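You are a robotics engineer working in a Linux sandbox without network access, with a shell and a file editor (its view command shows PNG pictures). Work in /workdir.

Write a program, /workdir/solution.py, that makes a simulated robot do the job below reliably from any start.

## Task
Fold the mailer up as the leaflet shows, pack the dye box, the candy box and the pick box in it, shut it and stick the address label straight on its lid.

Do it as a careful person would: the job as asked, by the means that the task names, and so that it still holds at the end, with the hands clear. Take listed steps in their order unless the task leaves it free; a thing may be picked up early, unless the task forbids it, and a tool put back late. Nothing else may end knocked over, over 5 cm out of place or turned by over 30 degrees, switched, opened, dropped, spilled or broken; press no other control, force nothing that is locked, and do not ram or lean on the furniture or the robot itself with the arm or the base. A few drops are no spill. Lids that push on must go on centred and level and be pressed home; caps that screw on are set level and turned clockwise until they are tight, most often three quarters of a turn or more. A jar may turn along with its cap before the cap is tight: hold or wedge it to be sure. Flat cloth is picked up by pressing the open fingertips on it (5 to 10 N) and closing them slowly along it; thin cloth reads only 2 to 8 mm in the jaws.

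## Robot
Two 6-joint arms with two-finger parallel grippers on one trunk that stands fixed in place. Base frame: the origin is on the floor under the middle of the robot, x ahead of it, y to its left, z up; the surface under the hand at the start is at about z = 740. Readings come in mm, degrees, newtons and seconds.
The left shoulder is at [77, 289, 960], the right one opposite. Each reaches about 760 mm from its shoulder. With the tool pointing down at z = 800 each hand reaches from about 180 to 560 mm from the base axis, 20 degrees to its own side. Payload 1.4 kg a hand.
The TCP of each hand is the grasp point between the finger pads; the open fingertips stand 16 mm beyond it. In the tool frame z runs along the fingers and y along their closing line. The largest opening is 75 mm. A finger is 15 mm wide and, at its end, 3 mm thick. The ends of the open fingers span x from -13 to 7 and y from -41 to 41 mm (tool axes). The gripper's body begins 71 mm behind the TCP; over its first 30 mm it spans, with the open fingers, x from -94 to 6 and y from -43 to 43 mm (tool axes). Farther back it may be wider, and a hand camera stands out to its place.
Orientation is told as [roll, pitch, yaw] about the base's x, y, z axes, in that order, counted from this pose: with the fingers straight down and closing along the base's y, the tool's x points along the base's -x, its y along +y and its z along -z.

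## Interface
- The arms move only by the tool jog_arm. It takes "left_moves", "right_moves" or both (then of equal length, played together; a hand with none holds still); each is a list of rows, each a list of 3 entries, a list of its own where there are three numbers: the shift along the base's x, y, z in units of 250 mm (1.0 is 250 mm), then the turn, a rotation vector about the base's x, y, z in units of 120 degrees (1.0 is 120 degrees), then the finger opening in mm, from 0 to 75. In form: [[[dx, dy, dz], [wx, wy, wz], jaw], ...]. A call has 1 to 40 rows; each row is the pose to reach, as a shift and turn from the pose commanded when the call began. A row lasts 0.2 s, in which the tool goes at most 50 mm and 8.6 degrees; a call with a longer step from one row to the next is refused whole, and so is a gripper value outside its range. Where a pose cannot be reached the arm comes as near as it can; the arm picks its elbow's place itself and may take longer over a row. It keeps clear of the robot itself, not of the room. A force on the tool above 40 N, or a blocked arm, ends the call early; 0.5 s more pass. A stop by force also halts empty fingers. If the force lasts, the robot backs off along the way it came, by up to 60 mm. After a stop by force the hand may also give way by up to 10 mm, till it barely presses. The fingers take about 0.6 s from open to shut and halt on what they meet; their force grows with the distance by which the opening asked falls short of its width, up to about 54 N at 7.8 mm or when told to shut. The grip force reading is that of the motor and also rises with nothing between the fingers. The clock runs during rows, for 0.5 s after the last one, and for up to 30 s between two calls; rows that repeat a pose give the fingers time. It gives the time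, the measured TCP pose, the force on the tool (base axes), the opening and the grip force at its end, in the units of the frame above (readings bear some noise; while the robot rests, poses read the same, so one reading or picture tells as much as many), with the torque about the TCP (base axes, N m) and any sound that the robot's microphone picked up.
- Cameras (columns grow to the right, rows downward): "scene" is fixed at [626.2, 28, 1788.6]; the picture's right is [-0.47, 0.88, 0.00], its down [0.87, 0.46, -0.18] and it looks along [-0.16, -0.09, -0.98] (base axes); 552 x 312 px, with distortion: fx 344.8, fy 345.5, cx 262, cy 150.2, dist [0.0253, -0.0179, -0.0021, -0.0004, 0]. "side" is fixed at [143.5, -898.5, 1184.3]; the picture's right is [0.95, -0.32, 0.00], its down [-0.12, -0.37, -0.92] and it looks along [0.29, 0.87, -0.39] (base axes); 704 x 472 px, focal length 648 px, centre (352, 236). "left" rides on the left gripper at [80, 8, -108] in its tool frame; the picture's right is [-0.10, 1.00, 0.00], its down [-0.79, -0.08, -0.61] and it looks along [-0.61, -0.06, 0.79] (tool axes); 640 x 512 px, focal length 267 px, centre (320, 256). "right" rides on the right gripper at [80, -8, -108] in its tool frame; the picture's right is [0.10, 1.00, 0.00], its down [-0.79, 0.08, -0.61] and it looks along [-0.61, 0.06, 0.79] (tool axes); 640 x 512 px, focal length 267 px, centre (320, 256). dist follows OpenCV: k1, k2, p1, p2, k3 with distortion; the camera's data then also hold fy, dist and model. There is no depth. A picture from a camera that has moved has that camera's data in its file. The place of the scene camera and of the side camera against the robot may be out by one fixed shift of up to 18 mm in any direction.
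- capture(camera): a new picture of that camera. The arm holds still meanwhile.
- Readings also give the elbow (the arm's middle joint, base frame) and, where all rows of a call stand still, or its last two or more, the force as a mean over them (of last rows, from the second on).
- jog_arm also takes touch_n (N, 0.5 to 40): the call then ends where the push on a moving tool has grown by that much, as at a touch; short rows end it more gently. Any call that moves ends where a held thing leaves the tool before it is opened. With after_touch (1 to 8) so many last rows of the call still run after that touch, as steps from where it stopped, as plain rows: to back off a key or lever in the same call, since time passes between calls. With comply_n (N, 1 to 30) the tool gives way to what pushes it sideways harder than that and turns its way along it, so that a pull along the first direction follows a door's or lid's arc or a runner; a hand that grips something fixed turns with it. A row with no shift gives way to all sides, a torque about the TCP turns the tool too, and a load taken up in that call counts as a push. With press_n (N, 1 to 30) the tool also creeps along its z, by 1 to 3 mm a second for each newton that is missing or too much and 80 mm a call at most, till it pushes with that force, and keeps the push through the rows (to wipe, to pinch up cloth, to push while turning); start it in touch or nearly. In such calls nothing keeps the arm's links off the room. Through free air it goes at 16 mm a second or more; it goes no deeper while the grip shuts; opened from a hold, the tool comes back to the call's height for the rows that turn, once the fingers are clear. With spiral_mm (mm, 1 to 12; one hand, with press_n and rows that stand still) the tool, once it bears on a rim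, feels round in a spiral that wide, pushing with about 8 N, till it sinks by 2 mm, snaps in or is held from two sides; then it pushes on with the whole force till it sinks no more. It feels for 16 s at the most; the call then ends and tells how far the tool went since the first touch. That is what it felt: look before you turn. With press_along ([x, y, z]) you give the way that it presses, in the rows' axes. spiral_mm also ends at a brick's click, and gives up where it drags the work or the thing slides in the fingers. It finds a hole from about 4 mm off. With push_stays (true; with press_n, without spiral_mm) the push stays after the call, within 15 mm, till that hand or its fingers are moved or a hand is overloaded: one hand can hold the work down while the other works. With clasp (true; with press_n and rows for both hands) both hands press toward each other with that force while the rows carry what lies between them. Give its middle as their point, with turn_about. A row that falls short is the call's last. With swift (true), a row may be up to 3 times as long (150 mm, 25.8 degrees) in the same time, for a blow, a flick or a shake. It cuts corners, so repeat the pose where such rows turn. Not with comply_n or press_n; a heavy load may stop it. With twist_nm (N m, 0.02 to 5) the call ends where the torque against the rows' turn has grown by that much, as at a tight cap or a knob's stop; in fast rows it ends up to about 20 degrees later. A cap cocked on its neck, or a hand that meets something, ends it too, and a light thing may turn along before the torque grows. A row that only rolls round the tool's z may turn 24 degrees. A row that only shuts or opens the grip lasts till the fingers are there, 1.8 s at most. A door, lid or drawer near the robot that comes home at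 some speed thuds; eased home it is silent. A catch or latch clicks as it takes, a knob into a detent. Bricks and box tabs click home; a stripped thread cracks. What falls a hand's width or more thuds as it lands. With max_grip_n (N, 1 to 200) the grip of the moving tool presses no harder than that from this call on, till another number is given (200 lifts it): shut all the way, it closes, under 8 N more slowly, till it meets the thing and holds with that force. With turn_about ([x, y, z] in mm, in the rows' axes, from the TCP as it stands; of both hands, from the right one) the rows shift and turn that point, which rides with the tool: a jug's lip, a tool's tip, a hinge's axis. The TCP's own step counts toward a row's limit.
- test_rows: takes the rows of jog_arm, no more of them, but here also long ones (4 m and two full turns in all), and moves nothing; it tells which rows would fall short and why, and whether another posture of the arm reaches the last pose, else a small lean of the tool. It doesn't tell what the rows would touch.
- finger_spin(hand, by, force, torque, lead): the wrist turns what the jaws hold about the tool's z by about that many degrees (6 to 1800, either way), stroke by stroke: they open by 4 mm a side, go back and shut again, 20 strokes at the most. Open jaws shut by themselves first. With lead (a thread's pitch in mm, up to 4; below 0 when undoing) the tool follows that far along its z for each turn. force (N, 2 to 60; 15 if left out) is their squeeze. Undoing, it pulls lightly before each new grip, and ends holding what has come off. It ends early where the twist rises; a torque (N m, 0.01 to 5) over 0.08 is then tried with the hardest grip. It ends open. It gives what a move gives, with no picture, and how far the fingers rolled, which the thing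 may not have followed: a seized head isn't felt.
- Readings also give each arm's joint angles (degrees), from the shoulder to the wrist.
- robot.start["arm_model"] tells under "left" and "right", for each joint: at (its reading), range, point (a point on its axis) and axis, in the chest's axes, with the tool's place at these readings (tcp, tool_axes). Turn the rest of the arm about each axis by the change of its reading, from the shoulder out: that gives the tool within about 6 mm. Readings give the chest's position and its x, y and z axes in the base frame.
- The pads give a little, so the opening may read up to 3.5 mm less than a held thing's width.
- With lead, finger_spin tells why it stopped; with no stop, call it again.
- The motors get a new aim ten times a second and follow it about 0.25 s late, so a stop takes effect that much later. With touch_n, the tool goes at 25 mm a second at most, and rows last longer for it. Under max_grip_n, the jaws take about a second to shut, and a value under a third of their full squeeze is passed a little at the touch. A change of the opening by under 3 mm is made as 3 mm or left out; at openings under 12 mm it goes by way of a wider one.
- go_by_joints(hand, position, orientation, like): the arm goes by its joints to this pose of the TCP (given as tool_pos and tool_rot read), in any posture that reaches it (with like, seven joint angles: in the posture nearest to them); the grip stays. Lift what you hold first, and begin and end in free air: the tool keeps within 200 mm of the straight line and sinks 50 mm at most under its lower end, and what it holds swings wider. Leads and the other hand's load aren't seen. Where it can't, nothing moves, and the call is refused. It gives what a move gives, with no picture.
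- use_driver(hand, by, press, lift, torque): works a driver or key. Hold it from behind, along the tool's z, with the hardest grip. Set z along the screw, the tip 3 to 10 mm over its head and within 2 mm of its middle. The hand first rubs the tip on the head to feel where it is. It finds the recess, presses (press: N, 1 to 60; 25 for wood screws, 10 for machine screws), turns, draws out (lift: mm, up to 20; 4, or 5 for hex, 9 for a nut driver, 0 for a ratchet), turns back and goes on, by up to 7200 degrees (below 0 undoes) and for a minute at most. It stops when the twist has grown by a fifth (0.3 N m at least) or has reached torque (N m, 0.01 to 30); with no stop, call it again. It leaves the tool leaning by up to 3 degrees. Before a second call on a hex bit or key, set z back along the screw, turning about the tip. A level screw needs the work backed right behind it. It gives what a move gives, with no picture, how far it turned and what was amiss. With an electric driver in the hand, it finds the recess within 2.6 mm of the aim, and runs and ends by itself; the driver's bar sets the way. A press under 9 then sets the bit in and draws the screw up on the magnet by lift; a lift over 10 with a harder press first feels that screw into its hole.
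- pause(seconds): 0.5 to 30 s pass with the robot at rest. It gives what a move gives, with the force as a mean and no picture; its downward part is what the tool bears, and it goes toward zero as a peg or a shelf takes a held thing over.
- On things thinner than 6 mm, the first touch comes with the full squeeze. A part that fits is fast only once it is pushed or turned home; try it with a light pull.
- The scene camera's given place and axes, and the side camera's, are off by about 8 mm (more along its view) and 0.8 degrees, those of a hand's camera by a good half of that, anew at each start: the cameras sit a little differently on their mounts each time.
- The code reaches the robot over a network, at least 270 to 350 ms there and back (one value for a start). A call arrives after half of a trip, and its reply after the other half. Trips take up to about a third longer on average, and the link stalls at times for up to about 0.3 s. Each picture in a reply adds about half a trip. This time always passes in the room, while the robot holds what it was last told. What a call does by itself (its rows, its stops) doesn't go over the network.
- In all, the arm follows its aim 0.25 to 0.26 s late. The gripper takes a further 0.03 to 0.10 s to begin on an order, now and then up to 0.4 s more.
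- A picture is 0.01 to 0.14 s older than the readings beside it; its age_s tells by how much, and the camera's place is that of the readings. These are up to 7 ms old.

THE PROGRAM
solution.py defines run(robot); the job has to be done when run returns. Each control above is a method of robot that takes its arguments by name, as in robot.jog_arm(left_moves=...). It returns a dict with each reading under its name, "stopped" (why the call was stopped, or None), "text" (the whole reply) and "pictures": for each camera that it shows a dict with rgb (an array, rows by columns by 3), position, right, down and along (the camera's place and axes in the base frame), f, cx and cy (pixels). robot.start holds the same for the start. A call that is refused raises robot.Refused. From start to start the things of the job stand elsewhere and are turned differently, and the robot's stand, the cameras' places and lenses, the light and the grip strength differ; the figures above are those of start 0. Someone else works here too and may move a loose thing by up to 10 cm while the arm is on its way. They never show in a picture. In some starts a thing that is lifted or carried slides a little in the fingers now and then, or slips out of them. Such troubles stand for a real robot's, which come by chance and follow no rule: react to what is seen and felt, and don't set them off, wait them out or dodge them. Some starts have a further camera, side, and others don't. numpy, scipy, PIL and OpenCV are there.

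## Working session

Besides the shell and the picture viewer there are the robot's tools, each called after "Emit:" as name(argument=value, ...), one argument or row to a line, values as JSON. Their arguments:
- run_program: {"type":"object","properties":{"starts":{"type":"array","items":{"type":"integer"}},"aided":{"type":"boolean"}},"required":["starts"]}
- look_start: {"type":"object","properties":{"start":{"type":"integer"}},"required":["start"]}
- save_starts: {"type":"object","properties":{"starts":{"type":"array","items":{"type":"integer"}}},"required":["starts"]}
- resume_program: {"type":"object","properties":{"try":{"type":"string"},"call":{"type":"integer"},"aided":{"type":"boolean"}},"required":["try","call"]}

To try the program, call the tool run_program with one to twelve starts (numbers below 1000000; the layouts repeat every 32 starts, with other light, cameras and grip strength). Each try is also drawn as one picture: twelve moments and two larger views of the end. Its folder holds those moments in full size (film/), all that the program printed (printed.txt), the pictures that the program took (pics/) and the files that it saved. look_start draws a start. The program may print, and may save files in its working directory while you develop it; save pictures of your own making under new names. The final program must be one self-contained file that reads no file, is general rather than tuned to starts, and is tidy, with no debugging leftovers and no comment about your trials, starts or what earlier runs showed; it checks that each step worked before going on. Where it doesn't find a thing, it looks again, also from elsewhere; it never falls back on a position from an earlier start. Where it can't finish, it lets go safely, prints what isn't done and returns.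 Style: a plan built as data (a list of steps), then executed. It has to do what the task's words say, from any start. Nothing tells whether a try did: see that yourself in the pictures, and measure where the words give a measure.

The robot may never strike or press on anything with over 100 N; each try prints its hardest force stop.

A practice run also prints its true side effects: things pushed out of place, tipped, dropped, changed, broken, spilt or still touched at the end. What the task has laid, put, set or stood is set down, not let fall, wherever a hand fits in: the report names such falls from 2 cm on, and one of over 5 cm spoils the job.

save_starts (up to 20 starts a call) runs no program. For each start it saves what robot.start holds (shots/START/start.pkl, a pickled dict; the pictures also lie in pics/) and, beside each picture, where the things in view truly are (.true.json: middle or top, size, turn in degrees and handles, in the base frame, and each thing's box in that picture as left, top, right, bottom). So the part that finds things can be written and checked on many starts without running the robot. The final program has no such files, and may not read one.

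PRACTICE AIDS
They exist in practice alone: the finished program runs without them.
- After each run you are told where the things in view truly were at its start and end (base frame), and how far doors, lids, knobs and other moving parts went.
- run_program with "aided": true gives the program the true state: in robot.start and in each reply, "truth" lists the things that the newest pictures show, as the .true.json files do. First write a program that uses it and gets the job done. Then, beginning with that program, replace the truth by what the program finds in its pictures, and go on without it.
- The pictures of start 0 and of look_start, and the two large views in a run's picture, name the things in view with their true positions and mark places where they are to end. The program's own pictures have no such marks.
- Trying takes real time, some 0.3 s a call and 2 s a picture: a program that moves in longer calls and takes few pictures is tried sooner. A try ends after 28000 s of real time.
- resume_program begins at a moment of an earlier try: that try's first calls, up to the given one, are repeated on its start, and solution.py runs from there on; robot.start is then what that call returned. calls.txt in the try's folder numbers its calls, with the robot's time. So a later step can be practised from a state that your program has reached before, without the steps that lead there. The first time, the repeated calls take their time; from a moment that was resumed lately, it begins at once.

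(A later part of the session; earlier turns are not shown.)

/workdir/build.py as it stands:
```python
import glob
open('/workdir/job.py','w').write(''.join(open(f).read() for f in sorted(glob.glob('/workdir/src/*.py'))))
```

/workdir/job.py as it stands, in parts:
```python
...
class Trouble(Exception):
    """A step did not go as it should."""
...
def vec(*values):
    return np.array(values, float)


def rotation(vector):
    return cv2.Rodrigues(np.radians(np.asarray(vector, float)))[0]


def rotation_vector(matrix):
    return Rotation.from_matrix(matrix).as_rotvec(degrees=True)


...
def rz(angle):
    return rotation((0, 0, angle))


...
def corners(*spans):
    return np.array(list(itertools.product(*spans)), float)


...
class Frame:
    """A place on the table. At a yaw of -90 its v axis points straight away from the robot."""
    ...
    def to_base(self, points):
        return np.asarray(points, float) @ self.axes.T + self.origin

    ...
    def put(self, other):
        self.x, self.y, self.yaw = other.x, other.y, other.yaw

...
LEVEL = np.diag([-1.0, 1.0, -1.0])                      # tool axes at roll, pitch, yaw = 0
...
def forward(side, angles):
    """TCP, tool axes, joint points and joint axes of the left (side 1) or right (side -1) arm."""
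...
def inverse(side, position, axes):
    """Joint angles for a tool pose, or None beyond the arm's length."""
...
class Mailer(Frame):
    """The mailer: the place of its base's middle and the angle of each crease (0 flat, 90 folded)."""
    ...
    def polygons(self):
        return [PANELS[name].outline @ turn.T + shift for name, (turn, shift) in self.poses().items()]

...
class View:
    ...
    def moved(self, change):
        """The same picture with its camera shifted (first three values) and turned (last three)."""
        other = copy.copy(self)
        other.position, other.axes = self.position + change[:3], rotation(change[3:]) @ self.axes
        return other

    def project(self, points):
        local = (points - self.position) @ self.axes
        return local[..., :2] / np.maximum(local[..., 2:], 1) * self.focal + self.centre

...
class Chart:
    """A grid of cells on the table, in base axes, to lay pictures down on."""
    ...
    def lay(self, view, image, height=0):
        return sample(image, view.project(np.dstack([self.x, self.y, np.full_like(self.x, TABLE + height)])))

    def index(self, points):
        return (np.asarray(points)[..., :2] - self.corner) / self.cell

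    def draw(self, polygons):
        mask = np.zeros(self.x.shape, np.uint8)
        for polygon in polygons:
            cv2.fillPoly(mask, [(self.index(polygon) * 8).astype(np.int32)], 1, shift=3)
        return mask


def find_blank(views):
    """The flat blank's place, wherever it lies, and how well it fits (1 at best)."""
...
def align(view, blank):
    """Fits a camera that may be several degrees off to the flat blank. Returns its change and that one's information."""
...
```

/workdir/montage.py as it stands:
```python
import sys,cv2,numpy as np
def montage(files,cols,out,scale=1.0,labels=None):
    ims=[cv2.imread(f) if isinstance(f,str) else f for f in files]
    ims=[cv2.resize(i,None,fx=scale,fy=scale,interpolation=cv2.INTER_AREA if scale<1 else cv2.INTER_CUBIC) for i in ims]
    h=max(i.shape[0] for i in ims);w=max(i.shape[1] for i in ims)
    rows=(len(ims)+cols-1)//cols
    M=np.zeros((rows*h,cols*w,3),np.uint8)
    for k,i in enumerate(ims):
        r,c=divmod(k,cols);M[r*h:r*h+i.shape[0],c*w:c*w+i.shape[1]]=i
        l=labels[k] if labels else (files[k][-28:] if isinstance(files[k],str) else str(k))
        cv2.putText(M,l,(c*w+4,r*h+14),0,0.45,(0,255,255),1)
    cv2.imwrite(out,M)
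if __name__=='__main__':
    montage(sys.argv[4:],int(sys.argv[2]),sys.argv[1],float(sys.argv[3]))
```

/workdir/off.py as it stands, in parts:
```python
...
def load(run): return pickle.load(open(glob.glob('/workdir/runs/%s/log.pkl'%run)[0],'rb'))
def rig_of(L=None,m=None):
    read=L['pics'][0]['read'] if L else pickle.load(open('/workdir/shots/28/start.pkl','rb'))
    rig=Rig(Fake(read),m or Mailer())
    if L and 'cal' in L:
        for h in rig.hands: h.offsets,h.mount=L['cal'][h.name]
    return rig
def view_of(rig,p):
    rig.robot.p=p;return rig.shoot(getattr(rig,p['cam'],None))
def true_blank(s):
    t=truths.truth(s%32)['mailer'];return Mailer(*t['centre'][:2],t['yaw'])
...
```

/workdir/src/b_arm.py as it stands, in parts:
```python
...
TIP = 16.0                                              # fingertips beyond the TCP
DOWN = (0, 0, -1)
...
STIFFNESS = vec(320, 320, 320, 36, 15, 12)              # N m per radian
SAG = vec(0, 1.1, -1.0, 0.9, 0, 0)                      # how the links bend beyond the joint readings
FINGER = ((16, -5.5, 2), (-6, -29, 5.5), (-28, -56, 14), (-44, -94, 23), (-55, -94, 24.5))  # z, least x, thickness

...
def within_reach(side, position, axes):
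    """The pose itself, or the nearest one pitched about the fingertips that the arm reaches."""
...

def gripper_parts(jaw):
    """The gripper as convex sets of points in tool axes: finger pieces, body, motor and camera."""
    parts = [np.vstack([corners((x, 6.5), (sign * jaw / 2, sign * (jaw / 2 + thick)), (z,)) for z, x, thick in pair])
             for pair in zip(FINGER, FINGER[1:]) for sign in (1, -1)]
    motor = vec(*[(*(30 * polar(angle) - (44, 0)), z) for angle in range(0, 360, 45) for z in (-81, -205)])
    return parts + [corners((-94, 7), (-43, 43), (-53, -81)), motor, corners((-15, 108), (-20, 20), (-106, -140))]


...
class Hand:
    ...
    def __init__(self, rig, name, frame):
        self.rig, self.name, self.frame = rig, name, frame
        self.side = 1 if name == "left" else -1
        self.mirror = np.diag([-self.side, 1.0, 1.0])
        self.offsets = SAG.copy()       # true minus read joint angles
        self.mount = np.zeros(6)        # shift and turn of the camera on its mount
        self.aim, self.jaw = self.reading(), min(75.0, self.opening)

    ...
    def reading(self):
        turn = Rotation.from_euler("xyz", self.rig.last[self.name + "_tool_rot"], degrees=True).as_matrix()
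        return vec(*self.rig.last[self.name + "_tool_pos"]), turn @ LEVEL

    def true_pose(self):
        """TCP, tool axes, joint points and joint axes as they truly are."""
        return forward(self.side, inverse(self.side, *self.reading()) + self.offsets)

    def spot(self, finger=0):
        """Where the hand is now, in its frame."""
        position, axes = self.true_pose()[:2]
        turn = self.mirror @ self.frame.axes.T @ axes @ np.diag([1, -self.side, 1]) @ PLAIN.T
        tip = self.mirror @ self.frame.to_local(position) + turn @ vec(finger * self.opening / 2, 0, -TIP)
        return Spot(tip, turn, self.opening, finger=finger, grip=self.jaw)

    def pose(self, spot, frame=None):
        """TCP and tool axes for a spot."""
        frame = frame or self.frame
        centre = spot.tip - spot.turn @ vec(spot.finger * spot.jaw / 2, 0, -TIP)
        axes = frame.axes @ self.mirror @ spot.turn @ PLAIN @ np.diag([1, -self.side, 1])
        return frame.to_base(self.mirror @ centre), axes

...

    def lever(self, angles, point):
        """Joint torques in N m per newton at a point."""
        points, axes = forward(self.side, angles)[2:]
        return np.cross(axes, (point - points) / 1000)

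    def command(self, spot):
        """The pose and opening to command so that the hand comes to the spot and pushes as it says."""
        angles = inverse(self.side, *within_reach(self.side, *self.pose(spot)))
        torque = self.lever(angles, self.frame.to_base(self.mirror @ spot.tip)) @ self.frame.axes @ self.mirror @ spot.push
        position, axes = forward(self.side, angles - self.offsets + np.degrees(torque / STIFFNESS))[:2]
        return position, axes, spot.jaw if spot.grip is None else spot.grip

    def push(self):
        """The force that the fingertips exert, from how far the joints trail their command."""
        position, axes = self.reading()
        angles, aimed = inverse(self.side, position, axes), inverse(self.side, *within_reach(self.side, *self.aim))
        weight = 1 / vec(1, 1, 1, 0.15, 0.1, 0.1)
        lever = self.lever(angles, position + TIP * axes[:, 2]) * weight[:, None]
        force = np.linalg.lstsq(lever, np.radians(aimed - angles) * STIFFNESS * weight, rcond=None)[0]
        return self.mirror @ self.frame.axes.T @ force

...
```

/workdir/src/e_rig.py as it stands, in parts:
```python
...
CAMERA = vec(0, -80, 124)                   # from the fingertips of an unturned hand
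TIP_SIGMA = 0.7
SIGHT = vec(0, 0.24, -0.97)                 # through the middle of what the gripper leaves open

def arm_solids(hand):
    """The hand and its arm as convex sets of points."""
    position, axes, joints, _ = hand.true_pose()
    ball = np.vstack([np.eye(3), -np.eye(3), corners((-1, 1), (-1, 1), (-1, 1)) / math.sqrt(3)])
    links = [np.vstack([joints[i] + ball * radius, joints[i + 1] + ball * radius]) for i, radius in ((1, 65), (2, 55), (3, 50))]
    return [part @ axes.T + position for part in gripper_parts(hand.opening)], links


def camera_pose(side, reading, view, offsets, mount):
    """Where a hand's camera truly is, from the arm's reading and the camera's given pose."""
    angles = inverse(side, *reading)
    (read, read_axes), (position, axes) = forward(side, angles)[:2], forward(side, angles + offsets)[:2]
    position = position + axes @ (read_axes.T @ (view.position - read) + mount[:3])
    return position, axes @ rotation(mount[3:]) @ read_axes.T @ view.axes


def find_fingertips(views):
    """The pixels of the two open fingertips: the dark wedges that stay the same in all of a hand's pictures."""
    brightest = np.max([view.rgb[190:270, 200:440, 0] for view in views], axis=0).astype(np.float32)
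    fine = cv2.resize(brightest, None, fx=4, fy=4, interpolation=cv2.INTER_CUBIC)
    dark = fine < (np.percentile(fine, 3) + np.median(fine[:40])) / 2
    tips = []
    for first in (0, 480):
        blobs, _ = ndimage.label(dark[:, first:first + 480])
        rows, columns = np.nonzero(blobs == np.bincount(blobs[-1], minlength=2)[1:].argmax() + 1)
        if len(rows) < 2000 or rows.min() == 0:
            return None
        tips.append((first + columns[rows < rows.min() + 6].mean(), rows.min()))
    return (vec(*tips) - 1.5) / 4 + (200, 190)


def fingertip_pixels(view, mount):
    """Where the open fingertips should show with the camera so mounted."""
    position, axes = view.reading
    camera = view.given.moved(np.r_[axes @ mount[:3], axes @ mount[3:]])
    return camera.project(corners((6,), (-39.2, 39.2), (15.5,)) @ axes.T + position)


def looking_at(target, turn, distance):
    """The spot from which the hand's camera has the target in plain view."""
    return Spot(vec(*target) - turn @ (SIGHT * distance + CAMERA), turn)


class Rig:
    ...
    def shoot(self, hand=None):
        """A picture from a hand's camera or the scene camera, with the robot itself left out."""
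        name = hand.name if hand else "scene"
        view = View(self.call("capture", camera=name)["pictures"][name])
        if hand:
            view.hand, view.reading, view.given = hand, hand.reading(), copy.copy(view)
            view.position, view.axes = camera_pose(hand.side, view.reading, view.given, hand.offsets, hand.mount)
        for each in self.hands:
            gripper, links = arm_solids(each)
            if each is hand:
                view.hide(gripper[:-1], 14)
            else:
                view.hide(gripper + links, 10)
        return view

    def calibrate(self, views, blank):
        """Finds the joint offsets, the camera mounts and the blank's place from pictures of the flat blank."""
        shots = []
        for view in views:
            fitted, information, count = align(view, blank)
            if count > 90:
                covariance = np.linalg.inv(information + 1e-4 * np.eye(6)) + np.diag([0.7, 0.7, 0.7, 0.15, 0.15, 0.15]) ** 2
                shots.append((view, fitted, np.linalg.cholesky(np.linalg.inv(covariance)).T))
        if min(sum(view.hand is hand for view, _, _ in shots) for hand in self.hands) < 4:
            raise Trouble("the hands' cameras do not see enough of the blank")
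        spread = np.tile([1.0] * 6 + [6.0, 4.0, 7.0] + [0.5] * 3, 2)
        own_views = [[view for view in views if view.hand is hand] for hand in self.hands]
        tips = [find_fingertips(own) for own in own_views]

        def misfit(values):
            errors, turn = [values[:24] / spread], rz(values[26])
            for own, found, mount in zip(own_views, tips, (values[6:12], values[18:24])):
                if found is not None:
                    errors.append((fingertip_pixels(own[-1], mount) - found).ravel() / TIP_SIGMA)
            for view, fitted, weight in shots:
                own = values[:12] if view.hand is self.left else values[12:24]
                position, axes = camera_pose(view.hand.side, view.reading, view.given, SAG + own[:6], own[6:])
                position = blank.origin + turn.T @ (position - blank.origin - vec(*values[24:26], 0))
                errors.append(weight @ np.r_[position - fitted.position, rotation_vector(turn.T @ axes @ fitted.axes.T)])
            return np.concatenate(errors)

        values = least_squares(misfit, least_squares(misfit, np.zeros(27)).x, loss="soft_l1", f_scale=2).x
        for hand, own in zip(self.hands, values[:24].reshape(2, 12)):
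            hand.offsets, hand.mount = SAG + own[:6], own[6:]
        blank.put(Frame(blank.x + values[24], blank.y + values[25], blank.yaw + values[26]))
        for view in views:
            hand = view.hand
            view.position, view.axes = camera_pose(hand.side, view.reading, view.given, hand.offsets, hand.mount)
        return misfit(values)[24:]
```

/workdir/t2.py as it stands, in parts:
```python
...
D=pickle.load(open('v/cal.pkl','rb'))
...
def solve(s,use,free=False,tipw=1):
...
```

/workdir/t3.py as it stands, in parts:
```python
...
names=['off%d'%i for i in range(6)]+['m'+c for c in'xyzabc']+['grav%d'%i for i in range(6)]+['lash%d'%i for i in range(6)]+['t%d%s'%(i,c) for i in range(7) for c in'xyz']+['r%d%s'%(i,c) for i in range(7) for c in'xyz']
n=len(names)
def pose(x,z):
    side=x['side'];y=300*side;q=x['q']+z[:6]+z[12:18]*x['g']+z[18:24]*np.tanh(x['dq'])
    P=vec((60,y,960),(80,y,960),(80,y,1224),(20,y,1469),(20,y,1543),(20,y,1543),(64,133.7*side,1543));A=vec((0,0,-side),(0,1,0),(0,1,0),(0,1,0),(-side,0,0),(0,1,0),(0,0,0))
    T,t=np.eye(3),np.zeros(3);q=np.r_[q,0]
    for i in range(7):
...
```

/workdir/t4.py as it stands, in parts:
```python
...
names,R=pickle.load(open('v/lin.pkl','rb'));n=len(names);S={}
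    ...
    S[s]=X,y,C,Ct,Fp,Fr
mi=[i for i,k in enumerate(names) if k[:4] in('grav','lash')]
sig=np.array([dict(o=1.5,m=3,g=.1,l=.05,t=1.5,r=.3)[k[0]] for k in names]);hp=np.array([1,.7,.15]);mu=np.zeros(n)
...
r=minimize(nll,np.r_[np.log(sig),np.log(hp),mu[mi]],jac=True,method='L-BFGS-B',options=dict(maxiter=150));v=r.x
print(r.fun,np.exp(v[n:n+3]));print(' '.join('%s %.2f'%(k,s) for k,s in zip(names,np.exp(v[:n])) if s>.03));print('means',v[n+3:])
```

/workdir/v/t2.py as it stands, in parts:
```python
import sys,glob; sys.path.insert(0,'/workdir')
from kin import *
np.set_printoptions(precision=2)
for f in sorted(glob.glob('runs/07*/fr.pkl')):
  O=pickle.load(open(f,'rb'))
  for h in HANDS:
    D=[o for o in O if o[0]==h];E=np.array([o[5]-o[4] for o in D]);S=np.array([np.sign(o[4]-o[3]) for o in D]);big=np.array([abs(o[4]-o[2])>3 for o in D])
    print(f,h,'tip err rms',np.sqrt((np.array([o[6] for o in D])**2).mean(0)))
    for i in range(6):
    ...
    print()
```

```bash
cd /workdir; cat >> t4.py <<'E'
sig0=np.exp(v[:n]);mu0=np.zeros(n);mu0[mi]=v[n+3:];ix={k:i for i,k in enumerate(names)}
def test(tag,sd,mean,hp=(1.2,.6,.08),show=False):
    sig=np.array([sd.get(k,1e-3) for k in names]);mu=np.array([mean.get(k,0) for k in names]);E=[];tot=0
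    for s,(X,y,C,Ct,Fp,Fr) in S.items():
        var=np.r_[sig,sig,.3,.3,.3]**2;K=X*var@X.T+hp[0]**2*C+Ct+np.diag(Fp*hp[1]**2+Fr*hp[2]**2);Ki=np.linalg.inv(K);a=Ki@(y-X@np.r_[mu,mu,0,0,0]);i=0
        tot+=.5*(a@K@a+np.linalg.slogdet(K)[1])
        if show: z=var*(X.T@a);print(s,[z[[o+ix[k] for k in('t0x','t0y','t0z','r0x','r0y','r0z','off0','off1','off2')]] for o in(0,n)])
        for r in R[s]:
            if 'arm' in r:
                e=np.linalg.solve(Ki[i:i+6,i:i+6],a[i:i+6]);i+=6
                if r['n']>150: E.append(e[:3]+np.cross(np.radians(e[3:]),r['arm']))
    print(tag,round(tot),np.median(abs(np.array(E)),0),np.percentile(abs(np.array(E)),90,axis=0))
M=dict(mx=4.5,my=3.3,mz=6,ma=.35,mb=.35,mc=.35);O=dict(off0=.6,off1=.6,off2=.5,off3=1.9,off4=1.6,off5=2.8);B=dict(t0x=9,t0y=2.5,t0z=1.5,r0x=.4,r0y=1.1,r0z=.3)
G={k:mu0[ix[k]] for k in names if k[:4]=='grav'};sag=dict(off1=.3,off2=0,off3=.4)
test('A',{**M,**{k:2 for k in O}},sag);test('B',{**M,**O,**B},sag);test('C',{**M,**O,**B},G,show=True);test('D',dict(zip(names,sig0)),dict(zip(names,mu0)))
test('E',{**M,**O,**B,'t2z':1.5,'t6x':1,'t6y':1,'t6z':1},G);test('F',{**M,**O,**B,'r6x':.4,'r6y':.4,'r6z':.4},G);test('G',{**M,**O,**B,'r6x':.4,'r6y':.4,'r6z':.4,'t6x':1.2,'t6y':1.2,'t6z':1.2},G)
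E
python3 t4.py | tail -15
```

```text
A 1685 [1.15 1.36 1.39] [3.27 3.61 3.11]
B 310 [0.77 0.82 0.62] [2.14 2.37 1.9 ]
0 [array([ 9.34, -3.07, -0.37,  0.3 , -1.09, -0.06,  0.24,  0.51,  0.12]), array([ 4.98,  2.07, -0.04, -0.47, -0.85,  0.09,  0.35,  0.12,  0.04])]
1 [array([13.97, -1.93,  0.36,  0.18, -0.25, -0.09,  0.35, -0.21,  0.  ]), array([10.28,  2.73, -1.13, -0.33, -0.24,  0.14,  0.56, -0.48, -0.09])]
2 [array([-13.82,  -3.69,  -0.51,   0.4 ,  -1.2 ,   0.08,  -0.31,   0.24,  -0.34]), array([-4.31,  0.01,  0.03, -0.14, -0.4 , -0.04, -0.17, -0.67, -0.18])]
14 [array([ 1.93, -2.7 ,  1.06,  0.42, -0.51,  0.06, -0.25, -0.12, -0.14]), array([ 2.63, -2.23,  1.26, -0.1 , -0.58, -0.2 , -0.81, -0.08, -0.02])]
15 [array([ 4.78,  1.13,  0.43,  0.34, -1.35, -0.08,  0.33,  0.38,  0.29]), array([-9.08, -1.93, -1.46, -0.51, -1.1 , -0.17, -0.69,  0.03, -0.29])]
19 [array([ 1.43, -0.92,  0.47,  0.42, -0.88, -0.01,  0.03,  0.05,  0.04]), array([-11.4 ,  -0.47,   0.24,  -0.28,  -0.55,  -0.01,  -0.06,  -0.72,   0.16])]
27 [array([12.26, -2.32, -1.39, -0.  , -1.69, -0.11,  0.42,  0.84,  0.32]), array([-4.96, -0.14,  0.07, -0.22, -0.82, -0.09, -0.36,  0.26, -0.49])]
29 [array([-1.89, -0.45, -0.71, -0.11, -1.42, -0.18,  0.71,  0.57, -0.01]), array([15.08,  0.02, -0.58, -0.28, -0.09, -0.17, -0.7 , -0.4 ,  0.23])]
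C 209 [0.74 0.95 0.6 ] [1.99 2.41 1.84]
D 134 [0.65 0.78 0.67] [1.94 2.23 1.73]
E 192 [0.72 0.92 0.58] [1.81 2.38 1.99]
F 207 [0.73 0.94 0.6 ] [1.91 2.43 1.86]
G 204 [0.79 0.93 0.62] [1.89 2.45 1.85]
```

```bash
cd /workdir; python3 - <<'E'
s=open('t3.py').read()
s=s.replace("n=len(names)\n","n=len(names)\nfor o,_,_ in D.values():\n  for x in o:\n    p,R,P,Ax=forward(x['side'],x['q']);x['g']=np.cross(Ax,(p-85*R[:,2]-30*R[:,0]-P)/1000)@vec(0,0,-10)\n")
open('t3.py','w').write(s)
s=open('t4.py').read()
s=s.replace("in('grav','lash')]","in('grav',) or k in('r0y','off1','off2','off3','t0x','t0z')]").replace("for k in names if k[:4]=='grav'}","for k in names}").replace("print('means',v[n+3:])","print('means',dict(zip([names[i] for i in mi],v[n+3:].round(2).tolist())))").replace(",show=True","")
s+="test('H',{**M,**O,**B,'r0y':.6},dict(r0y=-.8,grav1=.15,grav2=.15,grav3=.6,grav4=.7))\n"
open('t4.py','w').write(s)
E
python3 t3.py; python3 t4.py
```

```text
113.80567185707717 [1.3  0.5  0.06]
off0 0.07 off3 1.86 off4 1.50 off5 2.82 mx 3.46 my 3.25 mz 5.73 grav0 0.10 grav5 0.09 lash0 0.04 lash1 0.04 lash5 0.04 t0x 8.53 t0y 2.23 t0z 0.04 t1x 0.06 t1y 0.09 t1z 0.04 t2x 0.04 t2y 0.09 t2z 1.01 t3x 0.04 t3y 0.09 t3z 0.07 t4x 0.06 t4y 0.09 t4z 0.04 t5x 0.06 t5y 0.04 t5z 0.76 t6x 0.37 t6y 0.04 r0x 0.15 r0y 0.38 r0z 0.08 r1x 0.27 r1y 0.42 r1z 0.61 r2x 0.11 r3y 0.30 r4x 0.30 r4y 0.08 r4z 0.06 r5x 0.30 r5y 0.32 r5z 0.10 r6x 0.30 r6y 0.33 r6z 0.35
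means {'off1': 0.17, 'off2': 0.09, 'off3': 0.08, 'grav0': 0.0, 'grav1': 0.15, 'grav2': 0.08, 'grav3': 0.31, 'grav4': 0.8, 'grav5': 0.17, 't0x': 1.83, 't0z': -0.97, 'r0y': -1.06}
A 1686 [1.15 1.36 1.4 ] [3.27 3.61 3.11]
B 310 [0.77 0.82 0.62] [2.14 2.37 1.9 ]
C 167 [0.74 0.83 0.65] [1.95 2.12 1.9 ]
D 121 [0.72 0.82 0.65] [2.   2.04 1.71]
E 173 [0.73 0.91 0.64] [1.92 2.33 1.97]
F 173 [0.75 0.86 0.69] [1.92 2.2  1.87]
G 186 [0.84 0.96 0.66] [2.09 2.26 1.84]
H 214 [0.76 0.78 0.71] [1.79 2.38 1.93]
```

```bash
cd /workdir; cat > t.py <<'E'
from off import *
np.set_printoptions(precision=2)
for s in (0,1,2,14,15,19,27,29):
    L=load('108_start%d'%s);M=L['moves']
    for h,sd in(('left',1),('right',-1)):
        E=[];Q=[];DQ=[];F=[]
        for a,b in zip(M,M[1:]):
            if np.abs(a['aim'][h][0]-b['aim'][h][0]).max()>1 and any(p['n']==a['n']+1 for p in L['pics']):
                rd=[p for p in L['pics'] if p['n']==a['n']+1][0]['read']
                p=vec(*rd[h+'_tool_pos']);R=Rotation.from_euler('xyz',rd[h+'_tool_rot'],degrees=True).as_matrix()@LEVEL
                E.append(p-b['aim'][h][0]);Q.append(inverse(sd,p,R)-inverse(sd,*b['aim'][h]));DQ.append(np.sign(inverse(sd,*b['aim'][h])-inverse(sd,*a['aim'][h])));F.append(rd[h+'_contact_force'])
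        E,Q,DQ=map(np.array,(E,Q,DQ));c=np.array([np.linalg.lstsq(np.c_[np.ones(len(Q)),DQ[:,j]],Q[:,j],rcond=None)[0] for j in range(6)])
        print(s,h[0],'e',E.mean(0).round(1),E.std(0).round(1),'const',c[:,0],'fric',c[:,1])
E
python3 t.py
```

```text
0 l e [-0.5  0.4 -1.3] [2.3 1.1 1.3] const [-0.08  0.02  0.05 -0.06 -0.18 -0.04] fric [-0.   -0.15 -0.15 -0.46 -0.43 -0.4 ]
0 r e [-1.   0.1 -0.5] [2.  1.  0.7] const [ 0.03 -0.14  0.09  0.03 -0.08  0.04] fric [-0.02 -0.2  -0.17 -0.5  -0.32 -0.68]
1 l e [-2.  -0.1 -0.2] [2.3 1.5 1.8] const [ 0.01 -0.39  0.19  0.16 -0.09  0.18] fric [ 0.12 -0.37 -0.32 -0.36 -0.47 -0.26]
1 r e [-1.3 -0.4 -0.7] [1.8 1.7 1.4] const [-0.   -0.23  0.29 -0.04 -0.02 -0.  ] fric [-0.06 -0.25 -0.2  -0.34 -0.5  -0.64]
2 l e [-0.3 -0.2 -0.1] [2.2 1.2 0.9] const [-0.   -0.04 -0.   -0.11 -0.05  0.04] fric [-0.02 -0.1  -0.04 -0.33 -0.51 -0.59]
2 r e [-0.7 -0.5 -0.2] [1.7 1.  0.7] const [-0.08 -0.17  0.13  0.08 -0.09 -0.14] fric [-0.05 -0.13 -0.19 -0.4  -0.44 -0.46]
14 l e [-1.   0.2 -0. ] [2.6 1.5 1.2] const [-0.02 -0.3   0.43 -0.26 -0.02  0.01] fric [-0.01 -0.19 -0.03 -0.47 -0.57 -0.59]
14 r e [-0.6 -0.5 -0.1] [1.8 1.4 1.5] const [-0.04 -0.18 -0.01 -0.   -0.11 -0.04] fric [-0.08 -0.11  0.28 -0.14 -0.6  -0.63]
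15 l e [-0.9 -0.4 -0.6] [2.5 1.  1.5] const [ 0.02 -0.04  0.06  0.05  0.03  0.04] fric [ 0.05 -0.01 -0.26 -0.37 -0.57 -0.49]
15 r e [-0.3 -0.4  0.2] [2.2 1.7 1.1] const [-0.03 -0.2   0.07  0.04 -0.04 -0.05] fric [ 0.07 -0.2  -0.19 -0.51 -0.45 -0.49]
19 l e [-0.4 -0.2 -0.4] [2.2 1.2 1.9] const [ 0.02 -0.05  0.12 -0.14 -0.05  0.08] fric [ 0.05 -0.27 -0.15 -0.41 -0.53 -0.46]
19 r e [ 0.2 -0.6 -0.2] [2.1 1.3 0.9] const [-0.1   0.   -0.12  0.03 -0.08 -0.1 ] fric [ 0.   -0.04 -0.05 -0.35 -0.45 -0.59]
27 l e [-1.   0.5  0.2] [2.1 1.8 1. ] const [-0.06 -0.23  0.22 -0.01 -0.04  0.01] fric [ 0.03 -0.26  0.1  -0.07 -0.54 -0.56]
27 r e [-0.5 -0.4 -0.9] [1.4 1.6 0.6] const [-0.05 -0.13  0.24  0.03 -0.07 -0.07] fric [ 0.01 -0.16 -0.22 -0.52 -0.53 -0.5 ]
29 l e [-0.4 -0.1 -0.3] [2.  1.3 1.4] const [-0.03 -0.06  0.13 -0.07 -0.05  0.05] fric [-0.02 -0.22 -0.15 -0.54 -0.48 -0.54]
29 r e [-0.4  0.2 -0.6] [1.6 1.1 1. ] const [ 0.03 -0.07  0.05 -0.08 -0.09  0.1 ] fric [-0.04 -0.16 -0.14 -0.42 -0.43 -0.53]
```

```bash
cd /workdir; python3 - <<'E'
f='src/b_arm.py';s=open(f).read()
s=s.replace('''SAG = vec(0, 1.1, -1.0, 0.9, 0, 0)                      # how the links bend beyond the joint readings
''','''SAG = vec(0, 1.5, 0.8, 3.1, 8.0, 1.7)                   # bend beyond the readings, per metre of the hand's lever
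''')
s=s.replace('''def gripper_parts(''','''def levers(side, angles, point=None):
    """Joint torques in N m per newton at a point, or else at the hand's centre of mass."""
    position, axes, points, joint_axes = forward(side, angles)
    point = position - axes @ (30, 0, 85) if point is None else point
    return np.cross(joint_axes, (point - points) / 1000)


class Calibration:
    """How an arm truly stands: shift and turn of its base, joint offsets, shift and turn of its camera."""
    USUAL = vec(1.8, 0, -1, 0, -1, 0, 0, 0.2, 0.1, 0.1, 0, 0, 0, 0, 0, 0, 0, 0)
    SPREAD = vec(9, 2.5, 1, 0.35, 0.5, 0.4, 0.5, 0.5, 0.4, 1.9, 1.6, 2.8, 4, 3.5, 6, 0.4, 0.4, 0.4)

    def __init__(self, side, values=USUAL):
        self.side, self.values, self.offsets, self.mount = side, values, values[6:12], values[12:]
        shoulder = vec(60, 300 * side, 960)
        self.turn = rotation(values[3:6])
        self.shift = values[:3] + shoulder - self.turn @ shoulder

    def bend(self, angles):
        return self.offsets + SAG * (levers(self.side, angles) @ DOWN)

    def true_pose(self, angles):
        """TCP, tool axes and joint points at these joint readings."""
        position, axes, points, _ = forward(self.side, angles + self.bend(angles))
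        return self.turn @ position + self.shift, self.turn @ axes, points @ self.turn.T + self.shift

    def readings(self, position, axes):
        """The joint readings at which the tool truly has this pose, or a near one."""
        angles = inverse(self.side, *within_reach(self.side, self.turn.T @ (position - self.shift), self.turn.T @ axes))
        return angles - self.bend(angles)

    def camera_pose(self, view):
        """Where the hand's camera truly was for a picture."""
        (read, read_axes), (position, axes, _) = forward(self.side, view.angles)[:2], self.true_pose(view.angles)
        position = position + axes @ (read_axes.T @ (view.given.position - read) + self.mount[:3])
        return position, axes @ rotation(self.mount[3:]) @ read_axes.T @ view.given.axes

    def fingertip_pixels(self, view):
        """Where the open fingertips show in a picture."""
        position, axes = forward(self.side, view.angles)[:2]
        camera = view.given.moved(np.r_[axes @ self.mount[:3], axes @ self.mount[3:]])
        return camera.project(corners((6,), (-39.2, 39.2), (15.5,)) @ axes.T + position)


def gripper_parts(''')
s=s.replace('''        self.offsets = SAG.copy()       # true minus read joint angles
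        self.mount = np.zeros(6)        # shift and turn of the camera on its mount
''','''        self.calibration = Calibration(self.side)
''')
s=s.replace('''    def true_pose(self):
        """TCP, tool axes, joint points and joint axes as they truly are."""
        return forward(self.side, inverse(self.side, *self.reading()) + self.offsets)
''','''    def angles(self):
        return inverse(self.side, *self.reading())

    def true_pose(self):
        return self.calibration.true_pose(self.angles())
''')
a=s.index('    def lever(self');b=s.index('    def command(')
s=s[:a]+s[b:]
s=s.replace('''        angles = inverse(self.side, *within_reach(self.side, *self.pose(spot)))
        torque = self.lever(angles, self.frame.to_base(self.mirror @ spot.tip)) @ self.frame.axes @ self.mirror @ spot.push
        position, axes = forward(self.side, angles - self.offsets + np.degrees(torque / STIFFNESS))[:2]
''','''        angles = self.calibration.readings(*self.pose(spot))
        position, axes = forward(self.side, angles)[:2]
        tip = position + axes @ (0, self.side * spot.finger * spot.jaw / 2, TIP)
        torque = levers(self.side, angles, tip) @ self.frame.axes @ self.mirror @ spot.push
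        position, axes = forward(self.side, angles + np.degrees(torque / STIFFNESS))[:2]
''')
s=s.replace("self.lever(angles, position","levers(self.side, angles, position").replace("angles, aimed = inverse(self.side, position, axes), inverse","angles, aimed = self.angles(), inverse")
open(f,'w').write(s)
f='src/e_rig.py';s=open(f).read()
a=s.index('def camera_pose(');b=s.index('def find_fingertips');s=s[:a]+s[b:]
a=s.index('def fingertip_pixels(');b=s.index('def looking_at');s=s[:a]+s[b:]
s=s.replace("position, axes, joints, _ = hand","position, axes, joints = hand").replace("TIP_SIGMA = 0.7\n","")
s=s.replace('''view.hand, view.reading, view.given = hand, hand.reading(), copy.copy(view)
            view.position, view.axes = camera_pose(hand.side, view.reading, view.given, hand.offsets, hand.mount)''','''view.side, view.angles, view.given = hand.side, hand.angles(), copy.copy(view)
            view.position, view.axes = hand.calibration.camera_pose(view)''')
s=s[:s.index('    def calibrate(')]+'''    def calibrate(self, views, blank):
        """Finds how the arms truly stand, and the blank's place, from the hands' pictures of the flat blank."""
        shots = {1: [], -1: []}
        for view in views:
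            fitted, information, count = align(view, blank)
            if count > 90:
                covariance = 1.6 * np.linalg.inv(information + 1e-4 * np.eye(6)) + np.diag([0.6] * 3 + [0.08] * 3) ** 2
                shots[view.side].append((view, fitted, np.linalg.cholesky(np.linalg.inv(covariance)).T))
        if min(map(len, shots.values())) < 4:
            raise Trouble("the hands' cameras do not see enough of the blank")
        tips = {side: find_fingertips([view for view in views if view.side == side]) for side in shots}

        def misfit(values):
            errors, turn = [], rz(values[38])
            for side, own in zip(shots, values[:36].reshape(2, 18)):
                arm = Calibration(side, Calibration.USUAL + own * Calibration.SPREAD)
                errors.append(own)
                if tips[side] is not None:
                    errors.append((arm.fingertip_pixels(shots[side][0][0]) - tips[side]).ravel() / 0.6)
                for view, fitted, weight in shots[side]:
                    position, axes = arm.camera_pose(view)
                    position = blank.origin + turn.T @ (position - blank.origin - vec(*values[36:38], 0))
                    errors.append(weight @ np.r_[position - fitted.position, rotation_vector(turn.T @ axes @ fitted.axes.T)])
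            return np.concatenate(errors)

        values = least_squares(misfit, np.zeros(39), max_nfev=4).x
        values = least_squares(misfit, values, loss="soft_l1", f_scale=2, max_nfev=6).x
        for hand, own in zip(self.hands, values[:36].reshape(2, 18)):
            hand.calibration = Calibration(hand.side, Calibration.USUAL + own * Calibration.SPREAD)
            for view in views:
                if view.side == hand.side:
                    view.position, view.axes = hand.calibration.camera_pose(view)
        blank.put(Frame(blank.x + values[36], blank.y + values[37], blank.yaw + values[38]))
        return misfit(values)
'''
open(f,'w').write(s)
f='off.py';s=open(f).read()
s=s.replace("h.offsets,h.mount=L['cal'][h.name]","h.calibration=Calibration(h.side,L['cal'][h.name])");open(f,'w').write(s)
E
python3 build.py; cat > t.py <<'E'
from off import *
O={}
for s in (0,1,2,14,15,19,27,29):
    L=load('108_start%d'%s);rig=rig_of(L);V=[view_of(rig,p) for p in L['pics'] if p['cam']!='scene'];b,sc=find_blank(V);t=time.time();r=rig.calibrate(V,b);tb=true_blank(s)
    print(s,'%.2f %.2f %.1fs'%(sc,r.std(),time.time()-t),vec(b.x-tb.x,b.y-tb.y,b.yaw-tb.yaw),rig.left.calibration.values[:12],rig.right.calibration.values[:12])
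    O[s]=({h.name:h.calibration.values for h in rig.hands},(b.x,b.y,b.yaw))
pickle.dump(O,open('v/cal108.pkl','wb'))
E
python3 t.py
```

```text
0 0.83 0.94 5.0s [-6.1  0.8 -0.1] [ 4.2 -2.3 -0.9  0.2 -1.2 -0.2  0.2  0.3  0.2  2.1  0.4 -3.4] [-0.6  2.3 -1.1 -0.4 -1.1  0.2  0.3  0.3  0.1  0.9  1.5  1. ]
1 0.80 0.87 4.8s [-10.5  -0.6   0.1] [ 3.7 -2.  -0.7 -0.  -0.5 -0.2  0.3 -0.2  0.1  2.5  0.4 -3.2] [-0.1  2.  -1.6 -0.1 -0.6  0.2  0.4 -0.3  0.2  2.1  2.8  5.3]
2 0.73 0.80 4.8s [10.8  0.9 -0.6] [-1.6 -1.7 -0.7  0.3 -1.3  0.1 -0.1  0.2 -0.2 -3.1 -1.  -2.5] [ 5.2  1.7 -1.3 -0.1 -0.8 -0.1 -0.2 -0.5  0.1 -1.5 -0.9 -1.1]
14 0.78 0.90 4.2s [ 0.5  4.9 -0.1] [-0.1  0.1 -0.6  0.1 -0.8  0.2 -0.4 -0.1  0.1  0.3 -0.5  0.2] [ 3.7 -0.1 -0.6  0.  -0.9 -0.3 -0.4  0.1  0.1 -0.  -3.   1.1]
15 0.74 1.11 4.7s [6.8 5.7 0.9] [ 4.7  0.6 -0.9  0.1 -1.4  0.2 -0.3  0.4  0.3 -0.   0.6  2.9] [-1.1 -0.6 -1.7 -0.3 -1.4 -0.1 -0.2  0.2  0.1 -2.4 -2.6  3.8]
19 0.78 0.82 4.9s [7.3 1.4 0.2] [ 7.6  0.5 -0.1  0.2 -1.1  0.  -0.   0.1  0.1  0.3 -0.2  1.1] [-4.  -0.5 -1.2 -0.2 -1.   0.1  0.2 -0.5  0.3 -2.8 -0.4  2. ]
27 0.83 0.77 4.6s [-0.2  3.7  0.8] [ 7.1 -0.8 -1.6 -0.2 -1.7  0.  -0.1  0.9  0.4  1.8  1.2  1.7] [-3.5  0.8 -1.  -0.1 -1.1  0.1  0.1  0.2 -0.2 -1.1 -0.6  1.3]
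29 0.72 0.82 4.5s [-4.1  3.1  0.9] [-9.7  0.2 -1.1 -0.3 -1.6 -0.1  0.2  0.7  0.2 -1.1  2.6  5.4] [13.3 -0.2 -1.7 -0.1 -0.5 -0.1 -0.1 -0.2  0.4  3.  -2.   1.1]
```

```bash
cd /workdir; cat >> off.py <<'E'
def survey108(s):
    L=load('108_start%d'%s);L['cal'],b=pickle.load(open('/workdir/v/cal108.pkl','rb'))[s];b=Mailer(*b);rig=rig_of(L,b)
    return rig,b,[view_of(rig,p) for p in L['pics'] if p['cam']!='scene']
E
cat > t.py <<'E'
from off import *
ims=[]
for s in (0,1,2,14,15,19,27,29):
    rig,b,V=survey108(s);ch=Chart((100,860),(-620,520),4.);sh=ch.draw(b.polygons());ring=cv2.dilate(sh,np.ones((21,21)))-cv2.dilate(sh,np.ones((7,7)))
    num=0;den=0;col=0
    for side in(1,-1):
        own=[v for v in V if v.side==side];px=np.vstack([np.dstack([ch.lay(v,i) for i in(v.red,v.blue,v.light)])[(ring>0)&(ch.lay(v,v.open)>.9)] for v in own]);m=np.median(px,0)
        print(s,side,m.round(2).tolist(),end=' ')
        for v in own:
            wood=((abs(v.red-m[0]-.06)<.17)&(abs(v.blue-m[1]+.03)<.2)&(v.light>.45*m[2])).astype(np.float32)
            d=np.hypot(ch.x-v.position[0],ch.y-v.position[1])/(v.position[2]-740);w=ch.lay(v,v.open)/(1+d*d)**2
            num=num+w*ch.lay(v,np.maximum(wood,v.card));den=den+w;col=col+w[...,None]*np.dstack([ch.lay(v,v.rgb[...,c].astype(np.float32)) for c in(2,1,0)])
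    print()
    f=num/np.maximum(den,1e-6);col=col/np.maximum(den,1e-6)[...,None];T=lambda i:cv2.resize(np.ascontiguousarray(i.swapaxes(0,1)[::-1,::-1]),None,fx=1.15,fy=1.15)
    ims+=[T(col.astype(np.uint8)),T(np.dstack([f*255,f*255,np.where(den<.02,128,f*255)]).astype(np.uint8))]
montage(ims,4,'v/m.png')
E
python3 t.py
```

```text
0 1 [0.20000000298023224, -0.5699999928474426, 152.60000610351562] 0 -1 [0.14000000059604645, -0.5600000023841858, 170.44000244140625] 
1 1 [0.1899999976158142, -0.5600000023841858, 122.9000015258789] 1 -1 [0.10999999940395355, -0.5199999809265137, 149.02999877929688] 
2 1 [0.20000000298023224, -0.5600000023841858, 127.91999816894531] 2 -1 [0.17000000178813934, -0.5400000214576721, 169.2899932861328] 
14 1 [0.18000000715255737, -0.5799999833106995, 152.0800018310547] 14 -1 [0.15000000596046448, -0.5799999833106995, 182.57000732421875] 
15 1 [0.27000001072883606, -0.550000011920929, 144.5399932861328] 15 -1 [0.20000000298023224, -0.5199999809265137, 144.60000610351562] 
19 1 [0.17000000178813934, -0.4699999988079071, 119.77999877929688] 19 -1 [0.1899999976158142, -0.5, 131.0] 
27 1 [0.20999999344348907, -0.6399999856948853, 112.68000030517578] 27 -1 [0.18000000715255737, -0.6399999856948853, 158.75] 
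29 1 [0.15000000596046448, -0.550000011920929, 163.3000030517578] 29 -1 [0.10999999940395355, -0.5299999713897705, 175.36000061035156] 
```

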